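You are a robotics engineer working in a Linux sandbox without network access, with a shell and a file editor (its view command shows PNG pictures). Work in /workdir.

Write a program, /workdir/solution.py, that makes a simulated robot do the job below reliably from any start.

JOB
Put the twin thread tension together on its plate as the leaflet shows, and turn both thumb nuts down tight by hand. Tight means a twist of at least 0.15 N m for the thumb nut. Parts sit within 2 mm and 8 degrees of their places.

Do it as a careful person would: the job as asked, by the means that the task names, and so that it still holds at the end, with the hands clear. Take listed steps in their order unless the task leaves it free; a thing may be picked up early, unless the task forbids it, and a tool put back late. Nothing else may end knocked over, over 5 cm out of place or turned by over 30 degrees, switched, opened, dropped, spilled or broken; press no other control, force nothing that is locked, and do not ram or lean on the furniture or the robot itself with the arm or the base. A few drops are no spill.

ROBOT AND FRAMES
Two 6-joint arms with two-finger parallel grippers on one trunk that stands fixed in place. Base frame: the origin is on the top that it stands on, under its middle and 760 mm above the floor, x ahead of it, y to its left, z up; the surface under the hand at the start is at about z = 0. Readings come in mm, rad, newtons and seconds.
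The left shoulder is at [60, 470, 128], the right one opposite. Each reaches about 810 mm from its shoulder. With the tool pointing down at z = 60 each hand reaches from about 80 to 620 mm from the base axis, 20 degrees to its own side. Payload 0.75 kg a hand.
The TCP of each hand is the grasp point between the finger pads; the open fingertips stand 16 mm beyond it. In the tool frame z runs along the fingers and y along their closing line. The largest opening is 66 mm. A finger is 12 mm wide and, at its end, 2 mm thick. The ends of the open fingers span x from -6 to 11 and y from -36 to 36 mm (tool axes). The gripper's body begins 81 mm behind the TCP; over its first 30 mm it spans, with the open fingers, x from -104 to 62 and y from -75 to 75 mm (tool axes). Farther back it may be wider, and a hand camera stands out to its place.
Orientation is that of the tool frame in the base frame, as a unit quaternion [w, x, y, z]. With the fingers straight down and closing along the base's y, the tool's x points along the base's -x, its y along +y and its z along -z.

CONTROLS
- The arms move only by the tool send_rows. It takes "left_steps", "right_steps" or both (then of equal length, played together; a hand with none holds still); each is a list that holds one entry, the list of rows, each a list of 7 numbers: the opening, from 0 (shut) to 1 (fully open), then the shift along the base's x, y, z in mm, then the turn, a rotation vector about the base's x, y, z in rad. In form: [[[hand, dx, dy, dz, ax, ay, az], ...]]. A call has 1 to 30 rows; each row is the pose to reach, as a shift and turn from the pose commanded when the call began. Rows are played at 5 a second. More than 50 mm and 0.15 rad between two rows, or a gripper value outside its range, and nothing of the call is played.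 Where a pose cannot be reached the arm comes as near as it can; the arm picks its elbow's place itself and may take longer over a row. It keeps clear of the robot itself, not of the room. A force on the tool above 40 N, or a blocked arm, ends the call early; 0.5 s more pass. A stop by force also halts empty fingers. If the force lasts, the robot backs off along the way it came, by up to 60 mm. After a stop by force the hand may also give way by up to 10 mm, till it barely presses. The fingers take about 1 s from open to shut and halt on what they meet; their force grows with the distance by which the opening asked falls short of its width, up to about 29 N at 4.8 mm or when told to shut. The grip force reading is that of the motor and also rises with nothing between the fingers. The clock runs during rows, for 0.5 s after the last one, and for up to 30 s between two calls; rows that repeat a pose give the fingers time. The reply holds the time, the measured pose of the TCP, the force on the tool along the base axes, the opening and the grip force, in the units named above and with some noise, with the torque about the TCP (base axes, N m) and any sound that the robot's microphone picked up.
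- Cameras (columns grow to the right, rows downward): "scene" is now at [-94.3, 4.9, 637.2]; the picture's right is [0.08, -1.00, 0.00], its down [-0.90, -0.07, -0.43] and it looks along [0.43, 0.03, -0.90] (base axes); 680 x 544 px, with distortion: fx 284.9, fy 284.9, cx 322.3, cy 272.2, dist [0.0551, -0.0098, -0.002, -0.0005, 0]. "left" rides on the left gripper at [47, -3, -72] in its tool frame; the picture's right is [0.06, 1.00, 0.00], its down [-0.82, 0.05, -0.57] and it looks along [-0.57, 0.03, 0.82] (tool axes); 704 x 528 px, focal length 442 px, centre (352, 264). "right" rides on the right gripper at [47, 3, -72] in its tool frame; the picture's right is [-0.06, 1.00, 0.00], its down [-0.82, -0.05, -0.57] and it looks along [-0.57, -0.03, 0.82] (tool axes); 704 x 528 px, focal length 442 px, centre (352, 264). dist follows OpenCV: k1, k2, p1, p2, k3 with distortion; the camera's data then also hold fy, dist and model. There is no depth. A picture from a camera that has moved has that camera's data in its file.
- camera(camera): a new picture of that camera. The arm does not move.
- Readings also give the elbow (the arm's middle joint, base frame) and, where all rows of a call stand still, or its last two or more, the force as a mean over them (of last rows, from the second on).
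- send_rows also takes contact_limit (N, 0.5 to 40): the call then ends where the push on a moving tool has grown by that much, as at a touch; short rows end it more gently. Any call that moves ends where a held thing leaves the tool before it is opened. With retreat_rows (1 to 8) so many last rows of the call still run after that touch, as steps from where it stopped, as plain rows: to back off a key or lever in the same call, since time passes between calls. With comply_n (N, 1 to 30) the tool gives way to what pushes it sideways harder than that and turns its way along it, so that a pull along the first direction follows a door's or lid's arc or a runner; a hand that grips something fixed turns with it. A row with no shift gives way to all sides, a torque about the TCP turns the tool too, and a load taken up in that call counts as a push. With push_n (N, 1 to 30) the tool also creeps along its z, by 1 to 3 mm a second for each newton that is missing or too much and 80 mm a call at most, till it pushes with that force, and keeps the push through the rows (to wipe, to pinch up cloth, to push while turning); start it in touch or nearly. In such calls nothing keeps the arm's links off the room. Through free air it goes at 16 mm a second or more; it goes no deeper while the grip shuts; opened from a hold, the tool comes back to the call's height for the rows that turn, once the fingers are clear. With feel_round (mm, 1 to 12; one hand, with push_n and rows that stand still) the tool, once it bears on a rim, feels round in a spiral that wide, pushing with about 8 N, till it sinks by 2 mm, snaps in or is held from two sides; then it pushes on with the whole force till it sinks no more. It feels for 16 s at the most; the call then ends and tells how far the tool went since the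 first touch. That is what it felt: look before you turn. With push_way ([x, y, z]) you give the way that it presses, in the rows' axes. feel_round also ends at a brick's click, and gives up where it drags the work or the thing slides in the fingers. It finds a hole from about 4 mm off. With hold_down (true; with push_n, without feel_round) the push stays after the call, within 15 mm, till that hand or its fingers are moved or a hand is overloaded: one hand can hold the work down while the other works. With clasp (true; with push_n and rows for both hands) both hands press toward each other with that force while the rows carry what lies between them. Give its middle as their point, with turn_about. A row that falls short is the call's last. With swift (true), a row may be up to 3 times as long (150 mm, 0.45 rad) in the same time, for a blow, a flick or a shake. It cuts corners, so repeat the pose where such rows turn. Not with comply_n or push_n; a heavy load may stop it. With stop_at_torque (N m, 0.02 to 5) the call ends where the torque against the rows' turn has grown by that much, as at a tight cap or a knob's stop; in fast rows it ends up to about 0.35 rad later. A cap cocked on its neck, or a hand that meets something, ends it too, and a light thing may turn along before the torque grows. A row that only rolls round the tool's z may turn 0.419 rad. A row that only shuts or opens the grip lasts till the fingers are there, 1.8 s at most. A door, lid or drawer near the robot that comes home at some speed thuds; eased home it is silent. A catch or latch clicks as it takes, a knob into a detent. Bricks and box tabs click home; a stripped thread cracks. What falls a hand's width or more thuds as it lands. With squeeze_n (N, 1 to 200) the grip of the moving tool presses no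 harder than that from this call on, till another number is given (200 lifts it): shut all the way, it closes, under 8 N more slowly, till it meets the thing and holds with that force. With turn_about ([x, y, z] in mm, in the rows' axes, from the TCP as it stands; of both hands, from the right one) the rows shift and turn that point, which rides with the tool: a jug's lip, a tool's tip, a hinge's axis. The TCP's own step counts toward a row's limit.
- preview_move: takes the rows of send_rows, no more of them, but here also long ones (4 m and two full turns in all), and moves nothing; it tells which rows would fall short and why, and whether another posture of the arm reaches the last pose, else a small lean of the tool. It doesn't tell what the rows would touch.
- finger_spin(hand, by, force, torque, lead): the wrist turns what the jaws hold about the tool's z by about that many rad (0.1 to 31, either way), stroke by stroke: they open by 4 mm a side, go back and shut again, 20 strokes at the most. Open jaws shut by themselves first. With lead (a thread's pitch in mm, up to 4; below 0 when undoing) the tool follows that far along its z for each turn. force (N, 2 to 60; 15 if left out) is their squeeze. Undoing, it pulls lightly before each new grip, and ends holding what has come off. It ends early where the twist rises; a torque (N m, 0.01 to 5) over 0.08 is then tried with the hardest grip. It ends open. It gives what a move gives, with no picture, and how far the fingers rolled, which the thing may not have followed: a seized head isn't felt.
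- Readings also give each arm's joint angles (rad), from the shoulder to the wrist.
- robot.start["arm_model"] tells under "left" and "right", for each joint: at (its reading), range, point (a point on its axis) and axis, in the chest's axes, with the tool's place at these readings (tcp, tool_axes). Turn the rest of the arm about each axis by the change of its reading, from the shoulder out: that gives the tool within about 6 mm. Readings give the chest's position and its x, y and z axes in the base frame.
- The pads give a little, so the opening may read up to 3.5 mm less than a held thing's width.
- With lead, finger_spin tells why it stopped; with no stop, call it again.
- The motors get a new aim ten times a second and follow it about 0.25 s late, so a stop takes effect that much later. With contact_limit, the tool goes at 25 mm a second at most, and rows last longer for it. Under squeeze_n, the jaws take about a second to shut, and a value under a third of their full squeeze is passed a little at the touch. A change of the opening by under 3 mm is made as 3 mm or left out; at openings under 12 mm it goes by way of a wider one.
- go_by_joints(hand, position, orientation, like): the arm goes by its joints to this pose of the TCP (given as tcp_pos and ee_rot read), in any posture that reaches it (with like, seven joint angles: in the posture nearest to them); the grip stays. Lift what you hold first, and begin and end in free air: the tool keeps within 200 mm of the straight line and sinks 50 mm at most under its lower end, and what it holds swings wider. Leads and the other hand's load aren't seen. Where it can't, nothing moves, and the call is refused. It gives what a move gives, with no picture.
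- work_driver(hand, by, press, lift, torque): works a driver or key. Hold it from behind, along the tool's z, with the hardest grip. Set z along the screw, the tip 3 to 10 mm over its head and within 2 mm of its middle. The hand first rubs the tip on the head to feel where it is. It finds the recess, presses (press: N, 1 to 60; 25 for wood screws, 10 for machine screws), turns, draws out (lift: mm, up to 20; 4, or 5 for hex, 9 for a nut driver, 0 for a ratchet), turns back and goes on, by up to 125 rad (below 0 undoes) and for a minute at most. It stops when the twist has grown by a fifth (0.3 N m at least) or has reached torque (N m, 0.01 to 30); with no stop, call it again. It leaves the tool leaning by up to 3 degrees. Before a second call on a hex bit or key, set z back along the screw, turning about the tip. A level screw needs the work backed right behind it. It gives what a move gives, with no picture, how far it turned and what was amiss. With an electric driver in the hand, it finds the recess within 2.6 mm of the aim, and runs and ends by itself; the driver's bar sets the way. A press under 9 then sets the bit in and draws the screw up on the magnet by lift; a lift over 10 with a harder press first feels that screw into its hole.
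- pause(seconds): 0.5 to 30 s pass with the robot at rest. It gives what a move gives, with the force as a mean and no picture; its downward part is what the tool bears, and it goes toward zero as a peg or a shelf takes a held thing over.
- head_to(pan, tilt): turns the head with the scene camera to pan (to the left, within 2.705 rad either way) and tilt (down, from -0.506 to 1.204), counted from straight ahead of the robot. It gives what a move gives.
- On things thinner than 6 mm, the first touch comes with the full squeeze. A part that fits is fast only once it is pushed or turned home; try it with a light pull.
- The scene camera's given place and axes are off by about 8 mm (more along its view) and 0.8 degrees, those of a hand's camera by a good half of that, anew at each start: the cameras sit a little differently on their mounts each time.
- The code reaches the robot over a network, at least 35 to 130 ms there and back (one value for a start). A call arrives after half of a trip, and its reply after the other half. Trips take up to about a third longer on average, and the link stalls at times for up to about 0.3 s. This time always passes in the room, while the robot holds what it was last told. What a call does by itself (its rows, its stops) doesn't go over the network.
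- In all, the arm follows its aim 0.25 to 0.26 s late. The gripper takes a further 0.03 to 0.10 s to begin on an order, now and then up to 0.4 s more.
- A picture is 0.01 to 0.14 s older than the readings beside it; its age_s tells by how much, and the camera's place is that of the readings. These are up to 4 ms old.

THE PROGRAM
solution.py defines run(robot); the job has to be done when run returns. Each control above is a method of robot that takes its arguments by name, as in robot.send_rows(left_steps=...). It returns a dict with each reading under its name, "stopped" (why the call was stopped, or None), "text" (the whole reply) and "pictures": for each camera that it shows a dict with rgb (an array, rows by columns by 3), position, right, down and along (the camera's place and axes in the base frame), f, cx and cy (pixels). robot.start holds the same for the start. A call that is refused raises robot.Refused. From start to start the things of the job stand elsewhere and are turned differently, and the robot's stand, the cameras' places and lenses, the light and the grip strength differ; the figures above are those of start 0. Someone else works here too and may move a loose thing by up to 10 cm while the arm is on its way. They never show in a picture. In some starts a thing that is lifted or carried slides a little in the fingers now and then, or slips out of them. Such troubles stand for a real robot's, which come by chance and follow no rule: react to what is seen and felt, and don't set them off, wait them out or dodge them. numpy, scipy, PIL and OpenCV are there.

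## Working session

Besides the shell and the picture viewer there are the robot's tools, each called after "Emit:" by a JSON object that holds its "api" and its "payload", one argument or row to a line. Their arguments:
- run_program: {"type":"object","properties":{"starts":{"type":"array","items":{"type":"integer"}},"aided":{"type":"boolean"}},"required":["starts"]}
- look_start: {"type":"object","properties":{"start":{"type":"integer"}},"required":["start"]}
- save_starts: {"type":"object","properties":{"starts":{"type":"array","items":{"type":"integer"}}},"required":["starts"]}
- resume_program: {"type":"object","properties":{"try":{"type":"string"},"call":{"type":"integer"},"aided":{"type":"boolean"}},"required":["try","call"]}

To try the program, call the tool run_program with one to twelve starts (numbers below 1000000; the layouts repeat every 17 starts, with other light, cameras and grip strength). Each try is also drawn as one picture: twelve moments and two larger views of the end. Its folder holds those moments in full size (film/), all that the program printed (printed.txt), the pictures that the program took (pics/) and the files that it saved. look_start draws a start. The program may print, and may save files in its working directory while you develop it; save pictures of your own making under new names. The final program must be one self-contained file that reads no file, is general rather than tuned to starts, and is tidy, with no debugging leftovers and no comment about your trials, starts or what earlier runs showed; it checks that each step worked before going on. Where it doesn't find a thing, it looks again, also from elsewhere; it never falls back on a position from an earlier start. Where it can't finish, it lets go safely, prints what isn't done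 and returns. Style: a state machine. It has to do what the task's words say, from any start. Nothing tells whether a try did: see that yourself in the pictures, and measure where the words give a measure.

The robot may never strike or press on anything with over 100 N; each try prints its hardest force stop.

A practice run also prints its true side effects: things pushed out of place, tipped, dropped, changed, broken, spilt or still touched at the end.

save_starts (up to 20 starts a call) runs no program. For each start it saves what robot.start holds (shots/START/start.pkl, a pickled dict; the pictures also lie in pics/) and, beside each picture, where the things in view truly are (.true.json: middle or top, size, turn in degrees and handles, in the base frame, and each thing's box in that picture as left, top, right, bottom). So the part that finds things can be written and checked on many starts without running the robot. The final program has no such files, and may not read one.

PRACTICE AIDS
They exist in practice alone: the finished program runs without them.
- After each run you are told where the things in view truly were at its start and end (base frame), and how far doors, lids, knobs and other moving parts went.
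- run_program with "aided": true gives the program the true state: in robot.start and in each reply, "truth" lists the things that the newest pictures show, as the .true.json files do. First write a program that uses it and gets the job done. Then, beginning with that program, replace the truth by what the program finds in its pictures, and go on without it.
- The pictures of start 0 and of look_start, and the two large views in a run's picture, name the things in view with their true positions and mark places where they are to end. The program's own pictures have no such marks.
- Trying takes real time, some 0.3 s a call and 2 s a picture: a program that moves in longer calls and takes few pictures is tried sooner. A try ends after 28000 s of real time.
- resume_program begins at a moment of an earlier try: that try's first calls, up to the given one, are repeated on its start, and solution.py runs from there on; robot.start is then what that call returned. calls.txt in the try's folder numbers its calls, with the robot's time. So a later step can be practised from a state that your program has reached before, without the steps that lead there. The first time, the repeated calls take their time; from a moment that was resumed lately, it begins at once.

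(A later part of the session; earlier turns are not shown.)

```bash
cd /workdir; cat dev/p5_arm.py dev/p9_debug.py dev/show.py dev/runs.py
```

```text
# ---------------------------------------------------------------- the arms

JOINTS = [0, 1, 3, 4, 5, 6]
BASE, SHOULDER, ELBOW, FOREARM, WRIST, ROLL = range(6)


class Trouble(Exception):
    """A step did not come off."""


def fingers_down(position, yaw=0.0, point=(0, 0, 0)):
    """The tool pose that points straight down and has this point of the tool at position."""
    axes = turn(Z * yaw) @ np.diag([-1.0, 1, -1])
    return frame(position - axes @ point, axes)


class Chain:
    """The kinematics of an arm, from the robot's own model of it."""

    def __init__(self, model, chest):
        self.at, self.range = np.array(model['at'])[JOINTS], np.array(model['range'])[JOINTS]
        self.points = np.array(model['point'])[JOINTS] + chest
        self.axes = unit(np.array(model['axis'])[JOINTS])
        self.tool = frame(model['tcp'] + chest, turn(turn_of(np.transpose(model['tool_axes']))))
        self.shoulder = self.points[SHOULDER]
        self.wrist = carry(inverse(self.tool), self.points[WRIST])
        self.length = np.linalg.norm(np.diff(self.points[[SHOULDER, ELBOW, WRIST]], axis=0), axis=1).sum()

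    def pose(self, angles, point=(0, 0, 0)):
        """The tool's pose, and how a point of it shifts and turns with each joint."""
        moved, pivots, axes = np.eye(4), [], []
        for pivot, axis, angle in zip(self.points, self.axes, angles - self.at):
            pivots.append(carry(moved, pivot))
            axes.append(moved[:3, :3] @ axis)
            moved = moved @ swing(turn(axis * angle), pivot)
        pose = moved @ self.tool
        return pose, np.hstack([np.cross(axes, carry(pose, point) - pivots), axes]).T

    def leaned(self, pose):
        """The pose, leaned outward about the TCP as far as the arm needs to reach it."""
        axis = unit(np.cross(pose[:3, 3] - self.shoulder, Z))
        for _ in range(50):
            if np.linalg.norm(carry(pose, self.wrist) - self.shoulder) < self.length - 12:
                return pose
            pose = swing(turn(0.01 * axis), pose[:3, 3]) @ pose
        raise Trouble('a place is out of reach')

    def solve(self, goal, angles):
        """The joint angles for a pose, in the posture nearest to the given angles."""
        for _ in range(30):
            pose, slopes = self.pose(angles)
            miss = np.concatenate([goal[:3, 3] - pose[:3, 3], turn_of(goal[:3, :3] @ pose[:3, :3].T)])
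            step = np.linalg.lstsq(slopes, miss, rcond=1e-5)[0]
            angles = angles + step / max(1, np.abs(step).max() / 0.4)
            if np.abs(step).max() < 1e-5:
                break
        return angles


class Arm:
    """One arm with its camera. Poses are in the base frame as this arm's camera has taught it."""
    SLACK = np.array([2, 16, 7, 3, 5, 2]) / 1000

    def __init__(self, robot, name, side):
        self.robot, self.name, self.side = robot, name, side
        self.chain = Chain(robot.start['arm_model'][name], np.array(robot.start['chest position']))
        self.slack, self.bias = np.zeros(6), np.zeros(6)
        self.doubt = np.diag(np.array([0, 0.015, 0.02, 0.035, 0.035, 0]) ** 2)
        self.opening = FULL_OPENING
        self.note(robot.start)
        self.mount = inverse(self.pose) @ Shot(robot.start['pictures'][name]).read
        self.taught_at = self.angles

    def note(self, reply):
        read = frame(reply[self.name + '_tcp_pos'],
                     Rotation.from_quat(np.roll(reply[self.name + '_ee_rot'], -1)).as_matrix())
        self.angles = self.chain.solve(read, np.array(reply[self.name + '_joint angles'])[JOINTS])
        self.width = reply[self.name + '_gripper_width']
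        self.force = np.array(reply[self.name + '_wrist_force'])
        self.reply = reply

    @property
    def pose(self):
        return self.chain.pose(self.angles + self.bias)[0]

    # -- moving

    def play(self, path, rest=1, **options):
        """Follows a path of joint angles, leading each joint by the slack that its friction leaves."""
        path, later = [self.angles] + path[:28 - rest], path[28 - rest:]
        start, slack, rows = self.chain.pose(self.angles + self.slack)[0], self.slack, []
        for angles, ahead in zip(path, path[1:] + path[-1:]):
            slack = np.clip(slack + 10 * (ahead - angles), -self.SLACK, self.SLACK)
            aim = self.chain.pose(angles + slack)[0]
            rows.append([self.opening / FULL_OPENING, *(aim[:3, 3] - start[:3, 3]),
                         *turn_of(aim[:3, :3] @ start[:3, :3].T)])
        rows = np.array(rows + rows[-1:] * rest).tolist()
        self.note(self.robot.send_rows(**{self.name + '_steps': [rows]}, **options))
        self.slack = np.clip(slack + path[-1] - self.angles, -self.SLACK, self.SLACK)
        if self.reply['stopped']:
            self.slack = np.zeros(6)
            raise Trouble(f'the {self.name} arm was stopped: {self.reply["stopped"]}')
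        if later:
            self.play(later, rest, **options)

    def move(self, *goals, step=25, **options):
        """Goes along straight lines through these poses."""
        here, angles, path = self.pose, self.angles + self.bias, []
        for goal in map(self.chain.leaned, goals):
            shift, twist = goal[:3, 3] - here[:3, 3], turn_of(goal[:3, :3] @ here[:3, :3].T)
            count = 1 + int(max(np.linalg.norm(shift) / step, np.linalg.norm(twist) / 0.09))
            for share in np.arange(1, count + 1) / count:
                between = frame(here[:3, 3] + share * shift, turn(share * twist) @ here[:3, :3])
                angles = self.chain.solve(between, angles)
                path.append(angles - self.bias)
            here = goal
        self.play(path, **options)

    def nudge(self, joints, axes, shift, point, **options):
        """Shifts a point of the tool along some base axes, using as many joints and no others."""
        slopes = self.chain.pose(self.angles + self.bias, point)[1]
        angles = self.angles.copy()
        angles[joints] += np.linalg.solve(slopes[np.ix_(axes, joints)], shift)
        self.play([angles], **options)

    def settle(self, goal, point, across, below, above):
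        """Brings a point of the tool to its place at goal, within these distances (mm)."""
        for _ in range(16):
            miss = carry(goal, point) - carry(self.pose, point)
            aside = np.linalg.norm(miss[:2])
            if aside > 4 or abs(miss[2]) > 7 or np.linalg.norm(np.cross(goal[:3, 2], self.pose[:3, 2])) > 0.03:
                self.move(goal, step=8)
            elif not -above < miss[2] < below:
                self.nudge([SHOULDER], [2], miss[2:], point)
            elif aside > across:
                self.nudge([BASE, WRIST], [0, 1], miss[:2], point)
            else:
                return True
        return False

    def set_fingers(self, opening, **options):
        self.opening = opening
        self.play([], rest=5, **options)

    # -- seeing

    def calibrate(self):
        """Finds how the camera sits on the hand from the edges of the open fingers."""
        fit = self.snap().fit(lambda eye: fingers_outline(self.width), inverse(self.mount), (6, 0.03), reach=70)
        if fit.share < 0.7:
            raise Trouble(f'the {self.name} camera does not show its fingers')
        self.mount = inverse(fit.pose)

    def snap(self):
        return Shot(self.robot.camera(camera=self.name)['pictures'][self.name])

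    def look(self):
        shot = self.snap()
        for side in (1, -1):
            finger = np.vstack([finger_corners(self.width, side, rise) for rise in (0, 70)])
            shot.block(carry(inverse(self.mount), finger))
        return shot

    def measure(self, shot, outline, expected, slack, pivot=(0, 0, 0), reach=0):
        """Fits an outline to a picture just taken; the poses are in the base frame."""
        eye = self.pose @ self.mount
        fit = shot.fit(outline, inverse(eye) @ expected, slack, pivot, reach)
        return fit._replace(pose=eye @ fit.pose)

    def learn(self, level):
        """Corrects the joints' offsets by the measured pose of a thing that stands on the table."""
        seen = inverse(self.pose) @ level
        self.doubt = self.doubt + np.diag([0, 1, 1, 1, 1, 0]) * 1e-4 * np.sum((self.angles - self.taught_at) ** 2)
        slopes = self.chain.pose(self.angles + self.bias, seen[:3, 3])[1][2:5]
        miss = np.array([-level[2, 3], *turn_of(turn_onto(level[:3, 2], Z))[:2]])
        noise = np.diag([1.5, 0.006, 0.006]) ** 2
        gain = self.doubt @ slopes.T @ np.linalg.inv(slopes @ self.doubt @ slopes.T + noise)
        self.bias, self.doubt = self.bias + gain @ miss, self.doubt - gain @ slopes @ self.doubt
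        self.taught_at = self.angles
        return self.pose @ seen


import pickle, json, sys
np.set_printoptions(precision=2, suppress=True, linewidth=220)
LOG = dict(moves=[], fits=[], shots=[])
CALLS = [0]
class Spy:
    def __init__(s, r): s.r = r; s.start = r.start; s.Refused = r.Refused; s.truth = None
    def __getattr__(s, n):
        f = getattr(s.r, n)
        def g(**k):
            CALLS[0] += 1
            out = f(**k)
            if out.get('truth'): s.truth = out['truth']
            if n not in ('send_rows', 'camera'): print(f'   #{CALLS[0]} {n}', {a: b for a, b in k.items() if 'steps' not in a}, '->', ' | '.join(l for l in out['text'].split('\n') if not l.startswith(('left_', 'right_', 'chest', 'head', 'clock')))[:600])
            elif n == 'send_rows':
                extra = [l for l in out['text'].split('\n') if l and not l.startswith(('left_', 'right_', 'chest', 'head', 'clock')) and 'joints allow' not in l]
                if extra and (out['stopped'] or len(extra) > 1 or 'rows' not in extra[0][:40]): print(f'   #{CALLS[0]}', ' | '.join(extra)[:500])
            return out
        return g
_play = Arm.play
def play(self, path, rest=1, **o):
    q0, s0, p0 = self.angles, self.slack, self.pose
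    if len(path) > 28 - rest: return _play(self, path, rest, **o)
    try: _play(self, path, rest, **o)
    finally:
        want = path[-1] if path else q0
        e = self.pose[:3, 3] - self.chain.pose(want + self.bias)[0][:3, 3]
        LOG['moves'].append(dict(call=CALLS[0], arm=self.name, q0=q0, s0=s0, want=want, got=self.angles, n=len(path), force=self.force, prev=path[-2] if len(path) > 1 else q0))
        print(f'   #{CALLS[0]} {self.name[0]} n={len(path)} want', np.round((want - q0) * 1000).astype(int), 'err', np.round((self.angles - want) * 1000).astype(int), 'mm', e, 'at', np.round(self.pose[:3, 3], 1), 'F', self.force, 'w', self.width, self.reply[self.name + '_grip_force'])
Arm.play = play
_snap = Arm.snap
def snap(self):
    s = _snap(self); s.call = CALLS[0]; s.k = 0
    LOG['shots'].append(dict(call=s.call, arm=self.name, pose=self.pose, mount=self.mount, width=self.width, read=s.read, angles=self.angles, bias=self.bias, truth=self.robot.truth))
    return s
Arm.snap = snap
_measure = Arm.measure
def measure(self, shot, outline, expected, *a, **k):
    fit = _measure(self, shot, outline, expected, *a, **k); pose, share, count = fit; count = int(count)
    T = inverse(self.pose @ self.mount) @ pose
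    print(f'   #{shot.call} fit {share:.2f}/{count} at', pose[:3, 3], 'moved', pose[:3, 3] - expected[:3, 3], 'tilt', pose[:2, 2] * 57.3)
    pts, px, n, t = shot.lay(outline, T)
    state = np.zeros(len(px), int)
    if len(px):
        off, st = shot.steps(px, n, t, 2.5); state = np.where(shot.clear(px), np.where((np.abs(off) < 1.2) & (st > 5), 1, 2), 0)
    LOG['fits'].append(dict(call=shot.call, arm=self.name, T=T, px=px.astype(np.float32), state=state, share=share, count=count, expected=inverse(self.pose @ self.mount) @ expected, blocked=np.packbits(shot.blocked), tag=TAG[0]))
    return fit
Arm.measure = measure
TAG = ['']
_run = run
def run(robot):
    try: _run(Spy(robot))
    finally:
        import gzip
        pickle.dump(LOG, gzip.open('log.pkl.gz', 'wb'))
import sys,gzip,pickle,glob,argparse
sys.path.insert(0,'/workdir/dev'); from plot import *; from runs import *
a=argparse.ArgumentParser(); a.add_argument('run'); a.add_argument('calls',nargs='*',type=int); a.add_argument('-c',type=int,default=2); a.add_argument('-s',type=float,default=1); a.add_argument('--crop'); a.add_argument('--raw',action='store_true'); a.add_argument('-o',default='/tmp/a.png'); a.add_argument('--all',action='store_true')
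a=a.parse_args(); pass
L=load_run(a.run); ims=[]
for c in a.calls or [s['call'] for s in L['shots']]:
    im=image(L,c); s=a.s
    im=np.ascontiguousarray(cv2.resize(im,None,fx=s,fy=s,interpolation=cv2.INTER_CUBIC if s>1 else cv2.INTER_AREA))
    for f in L['fits']:
        if f['call']!=c or a.raw or (f['share']<0.3 and not a.all): continue
        for p,k in zip(f['px'],f['state']):
            if np.abs(p).max()<3000: cv2.circle(im,tuple(np.round(((p+0.5)*s-0.5)*16).astype(int)),int(16*max(1,s*0.5)),[(0,0,255),(0,220,0),(255,0,0)][k],-1,cv2.LINE_AA,4)
    if a.crop:
        x0,y0,x1,y1=[int(int(v)*s) for v in a.crop.split(',')]; im=np.ascontiguousarray(im[y0:y1,x0:x1])
    cv2.putText(im,str(c),(4,16),0,0.6,(255,0,255),2); ims.append(im)
grid(ims,a.o,a.c)
import glob,gzip,pickle,cv2,json,re,numpy as np
def find_run(r):
    g=sorted(glob.glob(f'/workdir/runs/{r}')) or sorted(glob.glob(f'/workdir/runs/{r}*')); return g[0]
def load_run(r):
    run=find_run(r); L=pickle.load(gzip.open(run+'/log.pkl.gz'))
    files=sorted([f for f in glob.glob(run+'/pics/*.png') if not f.split('/')[-1].startswith('000') and 'scene' not in f],key=lambda f:int(f.split('/')[-1].split('_')[0]))
    files=files[len(files)-len(L['shots']):]
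    L['file']={s['call']:f for s,f in zip(L['shots'],files)}; L['shot']={s['call']:s for s in L['shots']}; L['run']=run
    return L
def image(L,c): return np.ascontiguousarray(cv2.imread(L['file'][c])[...,::-1])
def picture(L,c):
    r=L['shot'][c]['read']
    return dict(rgb=image(L,c),f=442.4,cx=352,cy=264,position=r[:3,3],right=r[:3,0],down=r[:3,1],along=r[:3,2])
```

```bash
cd /workdir; grep -n "" runs/009_start0/printed.txt | sed -n '1,400p' | cut -c1-330 | grep -v " fit " | head -120
```

```text
1:   #1 l n=8 want [-296 -519  825   -1 -315 -294] err [-7 -9 -1  1  8 -9] mm [-1.   2.   2.1] at [219.  372.  202.1] F [ 6.8 -5.1  4.7] w 65.9 0.0
2:   #3 r n=14 want [ -400 -1231  1687    -1  -469  -399] err [ -7 -23 -17   7  24  -5] mm [-2.6 -1.5  9.3] at [ 217.4 -371.5  209.3] F [6.2 4.8 2.5] w 65.9 0.0
3:   #6 l n=14 want [ 714  884 -849    0  -34  716] err [  6  -2  21 -12 -15  13] mm [-0.96  1.61 -5.6 ] at [193.5  45.2 169.4] F [-2.8 13.7 -4.8] w 65.9 0.2
5:===== left tension spring
6:   #8 l n=14 want [ -325  -820   890    46  -101 -1532] err [-14   4 -27  26  33 -15] mm [-1.74 -1.58  7.23] at [175.5 305.5 177.2] F [ 5.1 -8.8  1.5] w 65.9 0.0
21:   #10 l n=6 want [-166  249  164  -28 -441 -165] err [-3  2  1  4 17 -8] mm [-2.65  2.53 -0.63] at [228.4 307.6  74.7] F [-0.2 -0.8  6. ] w 40.0 0.1
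23:   #12 l n=5 want [   1   87   66   -4 -173    7] err [-2  1  3  1 -5 -9] mm [ 0.13  0.26 -0.72] at [231.1 306.   37.2] F [ 0.1 -2.1  5.9] w 40.0 0.0
25:   #14 l n=1 want [ 0 16  0  0  0  0] err [-1 -2  5  0 -6  0] mm [-0.3   0.59 -0.59] at [229.8 307.6  32.9] F [ 0.3 -1.   7. ] w 40.0 0.1
26:   #15 l n=1 want [  3   0   0   0 -15   0] err [-4  7  1  0 -9 -3] mm [ 1.21  0.1  -1.74] at [232.7 305.2  31.2] F [-0.5 -0.1  4. ] w 40.0 0.1
27:   #16 l n=1 want [4 0 0 0 4 0] err [-3  1  0  0 -5  1] mm [ 1.09  0.02 -0.2 ] at [232.6 305.1  31. ] F [ 2.1 -0.3  3.8] w 40.0 0.1
28:   #17 l n=1 want [  0 -11   0   0   0   0] err [ 7  2  0 -2  5 11] mm [-1.76 -0.25 -0.45] at [231.6 304.1  33.1] F [ 6.9 -4.6 -4.3] w 40.0 0.1
29:   #18 l n=1 want [-3  0  0  0  4  0] err [ -2  -5   2   3  -1 -10] mm [-0.03  0.2   0.8 ] at [231.4 305.3  33.9] F [ 7.1 -7.4 -5.4] w 40.0 0.0
30:settled True
31:   #19 l n=0 want [0 0 0 0 0 0] err [ 1  0 -1 -2  3  1] mm [-0.07  0.32  0.13] at [231.4 305.6  34. ] F [ 5.  -4.5  0.1] w 21.1 29.5
33:grip [ 3.15  0.24 13.9 ] [ 0.21 -0.03]
34:   #21 l n=5 want [  0 -53 -32   0  85   0] err [ 4  4  0 -3  6  9] mm [-1.29  0.71 -0.89] at [230.1 306.4  53.2] F [ 2.   0.1 -9.4] w 21.1 28.9
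35:   #22 l n=18 want [ 397  503 -926    4  420 1599] err [  2  18  -9 -12  21   6] mm [ 0.65  2.01 -5.12] at [233.6  70.  125.4] F [-5.  13.1 -3.8] w 21.1 29.6
38:OFFSET [ 1.45 -1.04 24.85] grip [ 4.18  0.09 13.31] [-1.39  0.22] tilt [ 0.84 -0.67]
39:   #24 l n=3 want [  1   1  60  -9 -78   4] err [ 5 12 -8 -7  3  4] mm [-0.17 -1.5  -3.1 ] at [233.9  69.9 104.6] F [0.8 0.  4.5] w 21.1 29.1
40:   #25 l n=1 want [ 0 -7  0  0  0  0] err [ 0  7  4  0 -3  0] mm [-0.17  0.55 -4.02] at [233.8  70.3 103.7] F [ 1.7 -3.9 -0.1] w 21.1 29.1
41:   #26 l n=1 want [ 0 -9  0  0  0  0] err [1 8 1 0 0 1] mm [-0.38  0.29 -3.93] at [233.5  70.4 103.8] F [ 3.  -8.2 -0.4] w 21.1 29.4
42:   #27 l n=1 want [ 0 -9  0  0  0  0] err [ 0  9  0 -2 -1 -1] mm [ 0.23  0.18 -3.82] at [233.8  70.4 103.9] F [  5.7 -11.8  -0.8] w 21.1 29.0
43:   #28 l n=1 want [ 0 -9  0  0  0  0] err [0 2 0 0 0 0] mm [-0.27 -0.04 -0.98] at [233.6  70.2 106.7] F [  5.2 -10.5  -1.5] w 21.1 29.1
46:OFFSET [ 1.88 -0.51  6.12] grip [ 4.16  0.09 13.37] [-1.37  0.21] tilt [-0.43 -0.06]
47:   #30 l n=1 want [-1  0  0  0  2  0] err [ 1 -2  0  1  9  2] mm [-1.2   1.38  0.77] at [232.9  72.1 107.5] F [-0.4  1.5 -5.7] w 21.1 28.7
48:   #31 l n=1 want [0 8 0 0 0 0] err [ 0 -8  1  1 -3  0] mm [-0.14 -0.56  3.  ] at [232.7  71.7 107.1] F [-1.7  3.5  2.3] w 21.1 29.0
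49:   #32 l n=1 want [-2  0  0  0 -7  0] err [ 2  3 -2  0  1 -2] mm [-0.73 -0.56 -0.92] at [233.3  70.2 106.1] F [-1.8  4.5  1.6] w 21.1 28.8
50:   #33 l n=1 want [-2  0  0  0  1  0] err [0 1 0 0 5 0] mm [-0.35  0.8  -0.35] at [233.7  71.5 105.8] F [-2.5  6.5 -0.2] w 21.1 29.0
51:   #34 l n=1 want [ 0  0  0  0 -4  0] err [ 0 -1  1  1 -2  0] mm [ 0.04 -0.09  0.16] at [234.1  70.6 105.9] F [-0.6  1.4  2.4] w 21.1 28.8
52:   #35 l n=1 want [0 7 0 0 0 0] err [ 0  0  2 -2 -6  3] mm [ 0.35 -0.43 -0.75] at [234.4  70.3 102.2] F [-2.7  6.3  0.4] w 21.1 28.7
55:OFFSET [ 2.64 -0.21  1.58] grip [ 4.16  0.09 13.36] [-1.31  0.19] tilt [-0.3  -0.42]
56:   #37 l n=1 want [0 7 0 0 0 0] err [-1 -3  0  0  0 -3] mm [0.16 0.04 1.14] at [234.5  70.5 100.3] F [-3.   6.3  1.9] w 21.1 29.3
59:OFFSET [ 2.67  0.01 -0.19] grip [ 4.16  0.11 13.37] [-1.32  0.14] tilt [-0.19 -0.68]
60:   #39 l n=1 want [0 7 0 0 0 0] err [-1 -6 -1  2  1 -1] mm [ 0.07 -0.28  3.01] at [234.5  70.4 100.3] F [-1.   1.1  8.7] w 21.1 29.6
63:OFFSET [ 2.71 -0.05 -0.22] grip [ 4.16  0.11 13.37] [-1.33  0.14] tilt [-0.16 -0.69]
64:   #41 l n=1 want [0 7 0 0 0 0] err [ 1 -7  1 -2 -1  1] mm [ 0.09 -0.19  3.02] at [234.5  70.4 100.3] F [ 0.1 -0.8 12.6] w 21.1 28.7
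67:OFFSET [ 2.73 -0.09 -0.22] grip [ 4.16  0.11 13.37] [-1.34  0.14] tilt [-0.21 -0.69]
68:   #43 l n=1 want [0 7 0 0 0 0] err [ 0 -7  0  0  0  0] mm [ 0.08 -0.29  2.91] at [234.5  70.3 100.2] F [-3.2  7.3 11.5] w 21.1 28.5
71:OFFSET [ 2.74 -0.19 -0.23] grip [ 4.16  0.11 13.36] [-1.37  0.13] tilt [-0.17 -0.72]
72:   #45 l n=1 want [6 0 0 0 6 0] err [-5  2 -3 -1 -3  1] mm [ 2.72 -0.3  -0.01] at [234.5  70.1 100.2] F [-0.6  7.7 10.3] w 21.1 28.8
75:OFFSET [ 2.7  -0.22 -0.23] grip [ 4.16  0.1  13.36] [-1.39  0.13] tilt [-0.17 -0.88]
76:   #47 l n=1 want [6 0 0 0 6 0] err [-5  1 -1 -1 -4 -1] mm [ 2.38 -0.13 -0.02] at [234.2  70.1 100.2] F [ 2.   3.1 12.9] w 21.1 28.6
79:OFFSET [ 2.53 -0.21 -0.22] grip [ 4.17  0.11 13.36] [-1.42  0.11] tilt [-0.23 -1.05]
80:   #49 l n=1 want [5 0 0 0 6 0] err [ 1 15  1  0  0  1] mm [-0.74  0.49 -6.76] at [231.   70.7  93.5] F [ 4.2 -2.9  4.3] w 21.1 29.0
83:OFFSET [-0.73  0.87 -7.07] grip [ 4.16  0.1  13.36] [-1.45  0.11] tilt [ 0.19 -2.13]
84:   #51 l n=7 want [  0  33  42  -1 -75   2] err [ 2 13 -2 -5  2  4] mm [-0.32  0.52 -4.93] at [231.   70.9  62. ] F [ 4.3 -5.2 16.7] w 21.1 29.2
87:OFFSET [ -0.23   0.79 -38.47] grip [ 4.2   0.04 13.26] [-1.34  0.26] tilt [ 0.01 -3.11]
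88:   #53 l n=0 want [0 0 0 0 0 0] err [ -4  -4   5  -2  19 -11] mm [0.11 5.71 0.61] at [231.1  76.6  62.6] F [-0.5  8.7 19.3] w 35.4 0.1
89:   #54 l n=7 want [   0  -76 -144    2  220   -9] err [  7  28  10   5 -22   9] mm [ -3.04  -3.36 -15.21] at [228.1  73.2 122.4] F [-0.1 -0.5 -7.8] w 38.1 0.1
92:SEATED [0.43 0.75 0.15]
93:===== left thumb nut
94:   #56 l n=19 want [ 194 -176  245   32 -169 1806] err [ 16  24 -46 -34  58  21] mm [ 0.43 -1.46  3.89] at [135.8  78.7 128.9] F [  3.9 -14.5   0.8] w 65.9 0.1
95:   #57 preview_move {} -> left hand would fall short: row 1 (row 1: joint 6 at its end (1 is at the shoulder); short by 111.0 mm and 1.641 rad; another posture of the arm reaches the last pose)
96:   #58 preview_move {} -> left hand would fall short: row 1 (row 1: joint 6 at its end (1 is at the shoulder); short by 112.0 mm and 2.374 rad; another posture of the arm reaches the last pose)
97:   #59 preview_move {} -> every row is in reach
98:   #60 preview_move {} -> every row is in reach
99:   #61 preview_move {} -> every row is in reach
100:   #62 preview_move {} -> every row is in reach
101:   #63 preview_move {} -> every row is in reach
102:   #64 preview_move {} -> left hand would fall short: row 1 (row 1: joint 6 at its end (1 is at the shoulder); short by 104.0 mm and 0.593 rad; another posture of the arm reaches the last pose)
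103:   #65 preview_move {} -> left hand would fall short: row 1 (row 1: joint 6 at its end (1 is at the shoulder); short by 110.0 mm and 1.344 rad; another posture of the arm reaches the last pose)
105:   #67 l n=5 want [ -27  -32  338   34 -342  -32] err [  8 -25  12  -8   2  12] mm [-1.84  2.56  5.8 ] at [129.9 121.3  54.9] F [-0.7 -1.8  5.1] w 44.0 0.1
107:   #69 l n=5 want [ -2  85  13   8 -88  -6] err [ 0  6 13  0 -1  4] mm [-1.24  5.32 -5.2 ] at [129.  121.7  15.9] F [ 0.1  3.1 10.7] w 44.0 0.1
108:   #70 l n=1 want [  0  -6 -13   0   1  -4] err [-1  5 13 -1 -2  2] mm [-0.55  5.32 -4.81] at [129.7 121.7  16.3] F [ 0.2 -0.7 -5.7] w 44.0 0.0
109:   #71 l n=1 want [  1  -5 -13   1   2  -2] err [-1  5 -4  6  7 -8] mm [-0.65  0.11 -0.64] at [129.6 116.5  20.5] F [ 0.   0.9 -6.4] w 44.0 0.0
111:   #73 l n=1 want [0 9 0 0 0 0] err [ 1 -6  0  0 -3  1] mm [-0.01 -1.51  2.1 ] at [129.4 116.   19.2] F [0.  2.8 2.7] w 44.0 0.0
112:   #74 l n=1 want [0 6 0 0 0 0] err [ 0  3  0  1 -4 -1] mm [-0.1  -0.51 -1.07] at [129.2 116.1  16. ] F [-1.5  6.2  2.1] w 44.0 0.1
113:   #75 l n=1 want [-4  0  0  0  1  0] err [ 1  0  0  0  0 -3] mm [-0.29 -0.05  0.1 ] at [130.2 116.4  16.1] F [-1.6  3.5  1.8] w 44.0 0.2
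114:settled True
115:   #76 l n=0 want [0 0 0 0 0 0] err [ 0  0  1  0 -1  0] mm [ 0.09  0.1  -0.2 ] at [130.3 116.5  15.9] F [-1.8  2.8  5.1] w 27.5 29.3
117:grip [-0.06  0.09 18.98] [-0.29  0.13]
118:   #78 l n=5 want [  0 -41 -22   0  63   1] err [ 1  7 -5 -8  8  6] mm [ 0.86  0.72 -1.38] at [131.1 117.2  34.6] F [-0.2 -0.4 -7.5] w 27.5 28.9
119:   #79 l n=22 want [ -199    69  -470     1   380 -1797] err [-10  33 -43  30  50 -15] mm [-0.85 -2.35 -1.38] at [226.7  69.1 133.1] F [-5.8 11.1 -3.4] w 27.3 29.0
122:OFFSET [-1.95 -1.39 27.13] grip [ 0.09  0.07 18.86] [-0.12  0.15] tilt [ 1.97 -0.22]
123:   #81 l n=3 want [ 10   1  67 -30 -86  14] err [ -6  12 -15   2   5  -8] mm [ 3.29 -1.99 -0.66] at [231.1  68.8 112.3] F [ 2.1 -1.6  4. ] w 27.3 29.4
124:   #82 l n=1 want [ 5  0  0  0 14  0] err [ 2 -1  1 -4  3  8] mm [-0.47  0.85 -0.1 ] at [227.5  71.4 112.3] F [-0.3  1.5  2.1] w 27.3 28.4
127:OFFSET [-0.64  1.09  6.15] grip [ 0.22  0.05 18.72] [0.09 0.17] tilt [ 0.13 -1.02]
128:   #84 l n=1 want [ 0  0  0  0 -6  0] err [ 0  0  3  4 -3 -1] mm [-1.06 -0.03 -1.13] at [227.   70.4 111.1] F [ 1.1 -2.7  3.9] w 27.3 28.6
129:   #85 l n=1 want [-2  0  0  0 -2  0] err [ 1  0  2  0  0 -2] mm [-0.45  0.33 -0.49] at [227.7  70.8 110.6] F [-1.1  3.7  0.9] w 27.3 29.4
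130:   #86 l n=1 want [-1  0  0  0 -2  0] err [ 1  1 -2 -2 -2  1] mm [ 0.25 -0.99 -0.12] at [228.4  69.5 110.5] F [ 0.9 -2.5  3.2] w 27.3 28.5
131:   #87 l n=1 want [0 0 0 0 5 0] err [-1  0  1  1  1 -1] mm [-0.22  0.47 -0.28] at [227.9  70.9 110.2] F [-1.4  3.1  0.3] w 27.3 29.1
132:   #88 l n=1 want [ 0  0  0  0 -3  0] err [ 1  0  1 -5 -3  8] mm [ 0.57 -0.05 -0.29] at [228.7  70.4 109.9] F [ 1.4 -3.2  3.1] w 27.3 28.8
133:   #89 l n=1 want [1 0 0 0 1 0] err [-2  0  0  2 -1 -7] mm [ 0.35 -0.02 -0.21] at [228.4  70.4 109.7] F [ 1.  -1.2  1.9] w 27.3 29.3
134:   #90 l n=1 want [0 7 0 0 0 0] err [ 0 17 -4 -1  4  2] mm [ 0.14  0.13 -6.12] at [228.5  70.7 100.6] F [-3.3  8.8  4.9] w 27.5 29.3
137:OFFSET [ 0.24  0.45 -4.05] grip [ 0.44 -0.05 17.56] [ 0.11 -0.23] tilt [ 0.5  -2.29]
138:   #92 l n=1 want [0 7 0 0 0 0] err [ 0 -5 -2 -1  2  1] mm [ 0.09 -0.29  2.82] at [228.5  70.6 100.4] F [-1.7  8.8 18.1] w 27.5 29.0
141:OFFSET [ 0.16  0.5  -3.98] grip [ 0.52  0.   17.4 ] [ 0.23 -0.63] tilt [ 0.39 -2.75]
142:   #94 l n=1 want [0 7 0 0 0 0] err [ 0 -5 -2  1  3 -1] mm [ 0.08 -0.18  2.92] at [228.5  70.6 100.3] F [-4.  10.8 16.6] w 27.5 29.4
145:OFFSET [ 0.27  0.58 -4.06] grip [ 0.46  0.07 17.39] [ 0.3 -1. ] tilt [ 0.42 -3.19]
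146:   #96 l n=1 want [0 7 0 0 0 0] err [ 0 -5 -2 -1  2  3] mm [ 0.09 -0.29  2.83] at [228.5  70.5 100.1] F [-2.9 13.1 20. ] w 27.5 29.3
149:OFFSET [ 0.24  0.68 -4.09] grip [ 0.41  0.09 17.35] [ 0.47 -1.23] tilt [ 0.29 -3.56]
150:   #98 l n=1 want [0 7 0 0 0 0] err [-1 -5 -3  1  4 -1] mm [ 0.18 -0.28  3.02] at [228.6  70.4 100.1] F [-1.7 10.4 25.7] w 27.5 29.0
153:OFFSET [ 0.3   0.69 -4.12] grip [ 0.38  0.13 17.28] [ 0.52 -1.48] tilt [ 0.3  -3.89]
154:   #100 finger_spin {'hand': 'left', 'by': 3, 'lead': 1.0, 'torque': 0.25} -> fingers rolled: 3.002 | strokes: 2
155:at [225.8   71.25  65.83] [ 1.18  0.42  1.53  0.03  1.26 -1.82] 34.6 [-0.2  0.1  4.3]
158:NUT [-1.21 -0.67 -1.69] tool [ -1.15  -0.16 -18.74]
159:   #102 finger_spin {'hand': 'left', 'by': 6, 'lead': 1.0, 'torque': 0.25} -> fingers rolled: 0.0 | strokes: 0 | stopped: the jaws are shut, and hold nothing
160:at [225.78  70.65  65.4 ] [ 1.17  0.42  1.53  0.04  1.26 -1.83] 22.7 [-0.4  1.1  4.5]
163:NUT [-1.42 -0.37 -2.15] tool [ -1.43  -0.67 -19.84]
164:   #104 finger_spin {'hand': 'left', 'by': 31, 'lead': 1.0, 'torque': 0.25} -> fingers rolled: 0.0 | strokes: 0 | stopped: the jaws are shut, and hold nothing
165:at [225.87  70.66  65.28] [ 1.17  0.42  1.54  0.04  1.26 -1.83] 22.4 [ 3.  -7.   9.9]
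168:NUT [-3.91 -0.6  -4.62] tool [ -1.55  -0.32 -21.29]
169:   #106 finger_spin {'hand': 'left', 'by': 31, 'lead': 1.0, 'torque': 0.25} -> fingers rolled: 0.0 | strokes: 0 | stopped: the jaws are shut, and hold nothing
170:at [225.86  70.66  65.27] [ 1.17  0.42  1.54  0.04  1.26 -1.83] 22.1 [ 1.  -4.9  3.7]
173:NUT [-2.02  0.29 -4.84] tool [ -1.8    0.11 -22.58]
174:   #108 finger_spin {'hand': 'left', 'by': 31, 'lead': 1.0, 'torque': 0.25} -> fingers rolled: 0.0 | strokes: 0 | stopped: the jaws are shut, and hold nothing
175:at [225.86  70.65  65.26] [ 1.17  0.41  1.54  0.04  1.25 -1.83] 22.1 [ 2.8 -6.6  4.8]
178:NUT [-2.01  0.28 -4.85] tool [ -1.77   0.09 -22.63]
179:   #110 l n=0 want [0 0 0 0 0 0] err [ 0 -2  5 -2  2  2] mm [-0.29  2.   -0.63] at [225.6  72.7  64.6] F [ 2.  -2.5  7.2] w 58.6 0.1
180:   #111 l n=5 want [  0 -53 -90   0 144   0] err [ 0 14  4  0 -2 -4] mm [-0.08  0.8  -6.97] at [225.5  73.5 107.7] F [ 2.1 -1.6 -6.1] w 59.7 0.1
181:   #113 stops so far: 1, the hardest at 40 N | stopped in row 6 (left hand): the force on the tool passed its limit at 40 N (the readings are from after the stop); the commanded pose is now the measured one
182:Traceback (most recent call last):
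183:  File "<frozen runpy>", line 203, in _run_module_as_main
184:  File "<frozen runpy>", line 88, in _run_code
187:  File "solution.py", line 763, in run
188:    try: _run(Spy(robot))
189:         ~~~~^^^^^^^^^^^^
190:  File "solution.py", line 710, in run
```

```bash
cd /workdir; ls runs/009_start0 runs/009_start8; grep -n "finger_spin\|NUT\|^at \|=====\|preview" runs/009_start8/printed.txt | cut -c1-600
```

```text
runs/009_start0:
calls.txt
film
film.png
log.pkl.gz
pics
printed.txt
solution.py

runs/009_start8:
calls.txt
film
film.png
log.pkl.gz
pics
printed.txt
solution.py
5:===== left tension spring
87:===== left thumb nut
89:   #53 preview_move {} -> left hand would fall short: row 1 (row 1: joint 6 at its end (1 is at the shoulder); short by 65.0 mm and 1.187 rad; another posture of the arm reaches the last pose)
90:   #54 preview_move {} -> left hand would fall short: row 1 (row 1: joint 6 at its end (1 is at the shoulder); short by 78.0 mm and 1.955 rad; another posture of the arm reaches the last pose)
91:   #55 preview_move {} -> every row is in reach
92:   #56 preview_move {} -> every row is in reach
93:   #57 preview_move {} -> every row is in reach
94:   #58 preview_move {} -> every row is in reach
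95:   #59 preview_move {} -> every row is in reach
96:   #60 preview_move {} -> left hand would fall short: row 1 (row 1: joint 6 at its end (1 is at the shoulder); short by 9.0 mm and 0.087 rad; no clear posture reaches the last pose from here; it does with the tool turned by [0.175, -0.209, 0.017] rad about the base axes)
97:   #61 preview_move {} -> left hand would fall short: row 1 (row 1: joint 6 at its end (1 is at the shoulder); short by 57.0 mm and 0.908 rad; another posture of the arm reaches the last pose)
148:   #96 finger_spin {'hand': 'left', 'by': 3, 'lead': 1.0, 'torque': 0.25} -> fingers rolled: 2.164 | strokes: 2 | stopped: the grip shut on nothing
149:at [267.18 -48.63  93.1 ] [ 1.18  0.92  0.54  0.08  1.75 -1.22] 0.0 [-3.9  6.6 -4.3]
152:NUT [ 0.77 -0.13 -3.38] tool [-18.73 -20.86   4.51]
153:   #98 finger_spin {'hand': 'left', 'by': 6, 'lead': 1.0, 'torque': 0.25} -> fingers rolled: 0.0 | strokes: 0 | stopped: the jaws are shut, and hold nothing
154:at [267.39 -48.43  93.7 ] [ 1.18  0.92  0.55  0.08  1.75 -1.22] 0.0 [-2.2  4.3 -3. ]
157:NUT [ 0.78 -0.33 -3.37] tool [-18.47 -21.19   5.15]
158:   #100 finger_spin {'hand': 'left', 'by': 31, 'lead': 1.0, 'torque': 0.25} -> fingers rolled: 0.0 | strokes: 0 | stopped: the jaws are shut, and hold nothing
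159:at [267.48 -48.63  94.3 ] [ 1.18  0.92  0.54  0.08  1.75 -1.22] 0.0 [-2.1  2.3 -2.1]
162:NUT [ 0.75 -0.36 -3.37] tool [-18.24 -21.29   5.76]
163:   #102 finger_spin {'hand': 'left', 'by': 31, 'lead': 1.0, 'torque': 0.25} -> fingers rolled: 0.0 | strokes: 0 | stopped: the jaws are shut, and hold nothing
164:at [267.68 -48.74  94.7 ] [ 1.18  0.92  0.54  0.08  1.76 -1.22] 0.0 [-0.2  1.5 -2.2]
167:NUT [ 0.77 -0.39 -3.26] tool [-18.1  -21.38   6.23]
168:   #104 finger_spin {'hand': 'left', 'by': 31, 'lead': 1.0, 'torque': 0.25} -> fingers rolled: 0.0 | strokes: 0 | stopped: the jaws are shut, and hold nothing
169:at [267.78 -48.74  95.21] [ 1.18  0.92  0.54  0.07  1.75 -1.22] 0.0 [-0.5 -0.3 -2.2]
172:NUT [ 0.75 -0.35 -3.31] tool [-17.97 -21.38   6.57]
178:===== right tension spring
269:===== right thumb nut
272:   #162 preview_move {} -> right hand would fall short: row 1 (row 1: joint 6 at its end (1 is at the shoulder); short by 161.0 mm and 2.025 rad; no clear posture reaches the last pose from here)
273:   #163 preview_move {} -> right hand would fall short: row 1 (row 1: joint 6 at its end (1 is at the shoulder); short by 161.0 mm and 1.292 rad; no clear posture reaches the last pose from here)
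274:   #164 preview_move {} -> right hand would fall short: row 1 (row 1: joint 6 at its end (1 is at the shoulder); short by 160.0 mm and 0.541 rad; no clear posture reaches the last pose from here; it does with the tool turned by [-0.524, -0.035, 0.017] rad about the base axes)
275:   #165 preview_move {} -> right hand would fall short: row 1 (row 1: joint 6 at its end (1 is at the shoulder); short by 152.0 mm and 0.192 rad; no clear posture reaches the last pose from here)
276:   #166 preview_move {} -> right hand would fall short: row 1 (row 1: the arm would meet the robot's body; short by 85.0 mm and 0.506 rad; no clear posture reaches the last pose from here)
277:   #167 preview_move {} -> right hand would fall short: row 1 (row 1: the arm would meet the robot's body; short by 83.0 mm and 0.89 rad; no clear posture reaches the last pose from here)
278:   #168 preview_move {} -> right hand would fall short: row 1 (row 1: the arm would meet the robot's body; short by 84.0 mm and 1.274 rad; no clear posture reaches the last pose from here)
279:   #169 preview_move {} -> right hand would fall short: row 1 (row 1: joint 6 at its end (1 is at the shoulder); short by 161.0 mm and 3.072 rad; no clear posture reaches the last pose from here)
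280:   #170 preview_move {} -> right hand would fall short: row 1 (row 1: joint 6 at its end (1 is at the shoulder); short by 161.0 mm and 2.321 rad; no clear posture reaches the last pose from here)
385:   #226 finger_spin {'hand': 'right', 'by': 3, 'lead': 1.0, 'torque': 0.25} -> fingers rolled: 0.0 | strokes: 0 | stopped: the jaws are shut, and hold nothing
386:at [266.98  25.91 167.4 ] [1.15 0.73 0.66 0.11 1.77 1.16] 0.0 [ -7.4 -16.2  -5.4]
389:NUT [ 6.13  6.5  -8.17] tool [-18.71 135.92  78.02]
390:   #228 finger_spin {'hand': 'right', 'by': 6, 'lead': 1.0, 'torque': 0.25} -> fingers rolled: 0.0 | strokes: 0 | stopped: the jaws are shut, and hold nothing
391:at [266.98  26.01 167.3 ] [1.15 0.73 0.65 0.11 1.77 1.16] 0.0 [ -6.1 -13.5  -4.3]
394:NUT [ 6.16  6.56 -8.12] tool [-18.61 136.08  77.94]
395:   #230 finger_spin {'hand': 'right', 'by': 31, 'lead': 1.0, 'torque': 0.25} -> fingers rolled: 0.0 | strokes: 0 | stopped: the jaws are shut, and hold nothing
396:at [267.08  26.11 167.19] [1.15 0.73 0.65 0.11 1.77 1.16] 0.0 [ -5.3 -11.9  -2.8]
399:NUT [ 6.15  6.54 -8.14] tool [-18.59 136.12  77.87]
400:   #232 finger_spin {'hand': 'right', 'by': 31, 'lead': 1.0, 'torque': 0.25} -> fingers rolled: 0.0 | strokes: 0 | stopped: the jaws are shut, and hold nothing
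401:at [267.08  26.21 166.99] [1.15 0.73 0.65 0.11 1.77 1.16] 0.0 [-4.9 -8.5 -2.1]
404:NUT [ 6.16  6.65 -8.1 ] tool [-18.53 136.28  77.59]
405:   #234 finger_spin {'hand': 'right', 'by': 31, 'lead': 1.0, 'torque': 0.25} -> fingers rolled: 0.0 | strokes: 0 | stopped: the jaws are shut, and hold nothing
406:at [267.08  26.21 166.79] [1.15 0.73 0.65 0.11 1.77 1.16] 0.0 [-3.6 -7.7 -1.8]
409:NUT [ 6.26  6.55 -8.22] tool [-18.5  136.24  77.39]
```

```bash
cd /workdir; sed -n '98,152p' runs/009_start8/printed.txt | cut -c1-260 | grep -v " fit "; sed -n '268,300p' runs/009_start8/printed.txt | cut -c1-330 | grep -v " fit \|preview"; python - <<'E'
import pickle,numpy as np
np.set_printoptions(precision=3,suppress=True)
s=pickle.load(open('/workdir/shots/8/start.pkl','rb'))
for k,v in s['arm_model']['left'].items(): print(k,np.array(v))
print([k for k in s])
E
```

```text
   #63 l n=5 want [ -95   59  242   15 -306  -96] err [-7 -5 12  0 -7 -9] mm [-0.53  3.17 -1.52] at [218.  277.9  47.7] F [ 1.9 -1.7  5.3] w 43.5 0.1
   #65 l n=4 want [  -2   90   15    0 -105    0] err [-3 -1  8 -5  0  4] mm [-0.82  3.39 -1.54] at [221.8 276.5  20.1] F [ 1.4 -2.3  5.4] w 43.5 0.0
   #66 l n=1 want [  6   0   0   0 -15   0] err [-4  2  0  1  7  1] mm [-0.27  1.89 -0.41] at [222.2 275.1  19.6] F [1.5 0.7 4.3] w 43.5 0.1
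   #67 l n=1 want [ 4  0  0  0 -8  0] err [  2  -2   5  -1 -11   1] mm [-0.15 -0.7  -0.51] at [222.3 272.5  19.1] F [ 2.7 -1.4  3.3] w 43.5 0.0
   #69 l n=1 want [0 8 0 0 0 0] err [ 1 -4  2  0 -4  0] mm [ 0.27 -0.53  0.65] at [222.  272.7  17.6] F [ 0.3 -1.4  4.7] w 43.5 0.0
   #70 l n=1 want [-4  0  0  0  1  0] err [3 3 0 0 0 2] mm [-0.84 -0.1  -0.79] at [221.8 273.3  16.8] F [-3.7  2.   0.9] w 43.5 0.1
   #71 l n=1 want [-3  0  0  0 -2  0] err [ 0  4 -1  3  0 -5] mm [-0.18 -0.27 -0.72] at [222.5 273.1  16.1] F [-2.9  4.1  3.8] w 43.8 0.8
settled True
   #72 l n=0 want [0 0 0 0 0 0] err [-2 -1  0 -5 -6  3] mm [ 1.58 -0.13  0.21] at [224.1 273.   16.3] F [-2.8  3.9  3.7] w 27.0 26.8
grip [-0.29  0.27 19.33] [ 0.55 -0.64]
   #74 l n=5 want [  0 -56 -27   1  83  -1] err [ 0 -2  7  0 -3  2] mm [-1.25  1.7  -1.1 ] at [222.8 274.7  35.2] F [ 0.4  0.3 -8.7] w 27.0 27.2
   #75 l n=19 want [  265   852 -1659     7   821  -942] err [ -9  23 -10  14   6   0] mm [ 2.    0.31 -9.5 ] at [287.1 -26.5 125.8] F [-9.3 19.  -4.8] w 26.7 27.1
OFFSET [ 1.13  1.53 18.7 ] grip [-0.02  0.18 18.95] [ 0.65 -0.6 ] tilt [-0.25 -0.43]
   #77 l n=2 want [  0  -6  50   7 -50  -7] err [  2   9 -15   6   7  -3] mm [-1.42 -2.05 -0.29] at [284.6 -29.9 113.8] F [ 4.  -9.4  4.9] w 26.7 26.8
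   #78 l n=1 want [-4  0  0  0  6  0] err [ 4  3  7  1  2 -1] mm [-2.59  0.72 -3.82] at [283.6 -27.2 110. ] F [-3.4  5.2 -3.3] w 26.7 26.9
   #79 l n=1 want [ 0 -7  0  0  0  0] err [-3  7 -2  2  8 -4] mm [ 0.44  1.62 -3.29] at [284.1 -25.6 110.8] F [-5.6 10.8 -4.7] w 26.7 27.1
   #80 l n=1 want [ 0 -6  0  0  0  0] err [-1  5  0  0  1 -1] mm [ 0.36  0.39 -2.98] at [284.5 -25.3 111.1] F [ 0.2 -1.3 -2. ] w 26.7 27.4
   #81 l n=1 want [ 0 -5  0  0  0  0] err [ 0  6 -9 -3  5  3] mm [ 0.57 -0.44 -0.67] at [285.1 -25.9 113.4] F [ 3.9 -9.1  1.3] w 26.7 27.2
   #82 l n=1 want [  0   0   0   0 -12   0] err [ 0 -1  2 -1  0 -3] mm [0.09 0.38 0.27] at [286.3 -27.6 113.6] F [-0.5 -0.3 -2.9] w 26.7 27.1
OFFSET [0.06 0.56 6.56] grip [ 0.17  0.16 18.7 ] [ 0.74 -0.61] tilt [ 0.38 -0.36]
   #84 l n=1 want [0 6 0 0 0 0] err [-1 -5  6  1 -9  5] mm [ 0.53 -0.56  0.56] at [286.8 -28.  111.1] F [ 2.8 -4.9  4.3] w 26.7 27.4
   #85 l n=1 want [1 0 0 0 1 0] err [-1  0  6  2 -6 -1] mm [ 0.33  0.12 -1.62] at [286.6 -27.9 109.5] F [ 2.4 -4.4  5. ] w 26.7 27.2
   #86 l n=1 want [0 5 0 0 0 0] err [ 0  1 -3  4  3 -6] mm [-0.66 -0.29  0.48] at [285.9 -28.1 107. ] F [-2.3  6.6  0.2] w 26.7 25.9
OFFSET [-0.71  0.06  0.2 ] grip [ 0.37  0.12 18.44] [ 0.86 -0.72] tilt [ 0.73 -0.61]
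   #88 l n=1 want [0 5 0 0 0 0] err [-1  0 -1 -3  3 -1] mm [0.75 0.8  0.33] at [286.6 -27.2 104.3] F [-7.8 16.6 -2.4] w 26.7 26.9
OFFSET [-0.37  0.99 -2.13] grip [ 0.48  0.09 18.29] [ 1.09 -0.84] tilt [ 0.49 -1.24]
   #90 l n=1 want [0 6 0 0 0 0] err [ 1 -2 -3  0 -1  0] mm [ 0.06 -0.82  1.8 ] at [286.6 -27.9 103.1] F [ 2.3 -4.   5.6] w 26.7 26.9
OFFSET [ 0.07  0.41 -3.4 ] grip [ 0.47  0.09 18.24] [ 1.25 -1.01] tilt [ 0.26 -1.31]
   #92 l n=1 want [0 5 0 0 0 0] err [ 0 -4  2  0 -3 -1] mm [ 0.36 -0.32  1.6 ] at [286.9 -28.1 101.7] F [-3.3 11.5  2.6] w 26.7 27.3
OFFSET [ 0.21  0.17 -4.37] grip [ 0.4   0.07 18.03] [ 1.4  -1.27] tilt [ 0.14 -1.62]
   #94 l n=1 want [0 5 0 0 0 0] err [ 0 -2 -5  1  5  0] mm [ 0.06 -0.14  2.9 ] at [286.9 -28.1 101.6] F [-6.7 15.6  2.2] w 26.7 27.5
OFFSET [ 0.2   0.15 -4.34] grip [ 0.4   0.06 17.92] [ 1.54 -1.48] tilt [ 0.04 -1.93]
   #96 finger_spin {'hand': 'left', 'by': 3, 'lead': 1.0, 'torque': 0.25} -> fingers rolled: 2.164 | strokes: 2 | stopped: the grip shut on nothing
at [267.18 -48.63  93.1 ] [ 1.18  0.92  0.54  0.08  1.75 -1.22] 0.0 [-3.9  6.6 -4.3]
NUT [ 0.77 -0.13 -3.38] tool [-18.73 -20.86   4.51]
SEATED [-0.03 -0.41  0.95]
===== right thumb nut
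   #161 right hand out of reach, approached as far as the arm can: row 18 (row 18: joint 6 at its end (1 is at the shoulder); short by 26.0 mm and 0.07 rad)
   #161 r n=20 want [1592 -779  866   35 -137 2768] err [-513  -75   11  -14   86 -746] mm [83.84 53.47 11.19] at [ -25.  -315.4  136.2] F [-3.1  7.9 -0.5] w 66.0 0.1
   #172 right hand out of reach, approached as far as the arm can: row 2 (row 2: joint 6 at its end (1 is at the shoulder); short by 22.0 mm and 0.035 rad)
   #172 r n=8 want [ 766   88  159   14 -269  999] err [ -762  -119  -147    -9   269 -1001] mm [ 86.5  100.14  62.04] at [ -24.5 -319.4  138.1] F [-5.9  7.1  2.1] w 44.1 0.1
   #174 right hand out of reach, approached as far as the arm can: row 2 (row 2: joint 6 at its end (1 is at the shoulder); short by 7.0 mm and 0.017 rad)
   #174 r n=20 want [ 779  184  186    9 -374 1018] err [ -781  -217  -184    -4   374 -1021] mm [ 89.87 101.08  88.74] at [ -24.5 -320.7  143.1] F [-5.6  7.4  1.8] w 44.1 0.1
   #175 right hand out of reach, approached as far as the arm can: row 2 (row 2: joint 6 at its end (1 is at the shoulder); short by 6.0 mm and 0.017 rad)
   #175 r n=21 want [ 781  217  184    4 -374 1021] err [ -778  -247  -177   -10   372 -1009] mm [91.46 99.6  91.69] at [ -22.9 -322.1  146. ] F [-4.   7.4  3.3] w 44.1 0.1
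   #176 right hand out of reach, approached as far as the arm can: row 2 (row 2: joint 6 at its end (1 is at the shoulder); short by 6.0 mm and 0.017 rad)
   #176 r n=21 want [ 778  247  177   10 -372 1009] err [ -779  -271  -171   -11   369 -1010] mm [92.26 98.79 94.01] at [ -22.1 -322.9  148.4] F [-4.3  5.7  4.3] w 44.1 0.0
   #177 right hand out of reach, approached as far as the arm can: row 2 (row 2: joint 6 at its end (1 is at the shoulder); short by 7.0 mm and 0.017 rad)
   #177 r n=21 want [ 779  271  171   11 -369 1010] err [ -778  -278  -169   -12   367 -1008] mm [92.66 98.39 94.32] at [ -21.7 -323.3  148.7] F [-4.1  6.8  3.8] w 44.1 0.0
   #178 right hand out of reach, approached as far as the arm can: row 2 (row 2: joint 6 at its end (1 is at the shoulder); short by 7.0 mm and 0.017 rad)
   #178 r n=21 want [ 778  278  169   12 -367 1008] err [ -779  -291  -163   -16   363 -1011] mm [93.86 98.18 94.95] at [ -20.5 -323.6  149.3] F [-3.2  5.3  4.5] w 44.1 0.0
   #179 right hand out of reach, approached as far as the arm can: row 2 (row 2: joint 6 at its end (1 is at the shoulder); short by 7.0 mm and 0.017 rad)
   #179 r n=21 want [ 779  291  163   16 -363 1011] err [ -780  -294  -156   -19   360 -1011] mm [94.95 97.58 93.37] at [ -19.4 -324.2  147.7] F [-2.2  4.4  3.3] w 44.1 0.0
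   #180 right hand out of reach, approached as far as the arm can: row 2 (row 2: joint 6 at its end (1 is at the shoulder); short by 6.0 mm and 0.017 rad)
   #180 r n=21 want [ 780  294  156   19 -360 1011] err [ -782  -295  -152   -20   359 -1015] mm [95.86 97.07 92.37] at [ -18.5 -324.7  146.7] F [-5.2  5.8  4.6] w 44.1 0.0
   #181 right hand out of reach, approached as far as the arm can: row 2 (row 2: joint 6 at its end (1 is at the shoulder); short by 7.0 mm and 0.017 rad)
   #181 r n=21 want [ 782  295  152   20 -359 1015] err [ -780  -295  -149   -24   355 -1012] mm [96.35 97.37 91.4 ] at [ -18.  -324.4  145.8] F [-3.7  4.6  3.6] w 44.1 0.1
at [0.903 0.303 0.    1.095 0.001 1.758 0.902]
range [[-3.054  3.054]
 [-1.815  1.222]
 [ 0.     0.   ]
 [ 0.035  3.107]
 [-3.054  3.054]
 [-1.833  2.199]
 [-3.054  3.054]]
point [[ 60.  470.  -48. ]
 [ 60.  470.    0. ]
 [ 60.  470.    0. ]
 [150.5 355.1 268.7]
 [272.5 200.4 303.1]
 [333.5 123.1 320.4]
 [332.5 124.2 215.6]]
axis [[ 0.     0.    -1.   ]
 [ 0.785  0.619  0.   ]
 [ 0.     0.     0.   ]
 [ 0.785  0.619  0.   ]
 [-0.61   0.774 -0.172]
 [ 0.785  0.619 -0.001]
 [ 0.01  -0.011  1.   ]]
slides [False False False False False False False]
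tcp [331.6 125.2 120.7]
tool_axes [[-1.     0.001  0.009]
 [ 0.001  1.     0.011]
 [-0.009  0.011 -1.   ]]
['stopped', 'text', 'clock', 'left_tcp_pos', 'left_ee_rot', 'left_wrist_force', 'left_wrist_torque', 'left_gripper_width', 'left_grip_force', 'left_joint angles', 'left_elbow', 'right_tcp_pos', 'right_ee_rot', 'right_wrist_force', 'right_wrist_torque', 'right_gripper_width', 'right_grip_force', 'right_joint angles', 'right_elbow', 'chest position', 'chest axes', 'head pan, tilt', 'pictures', 'arm_model']
```

```bash
cd /workdir; python dev/show.py 009_start0 66 68 72 77 80 83 91 99 101 -c 3 -s 0.7
```

```text
(no output)
```

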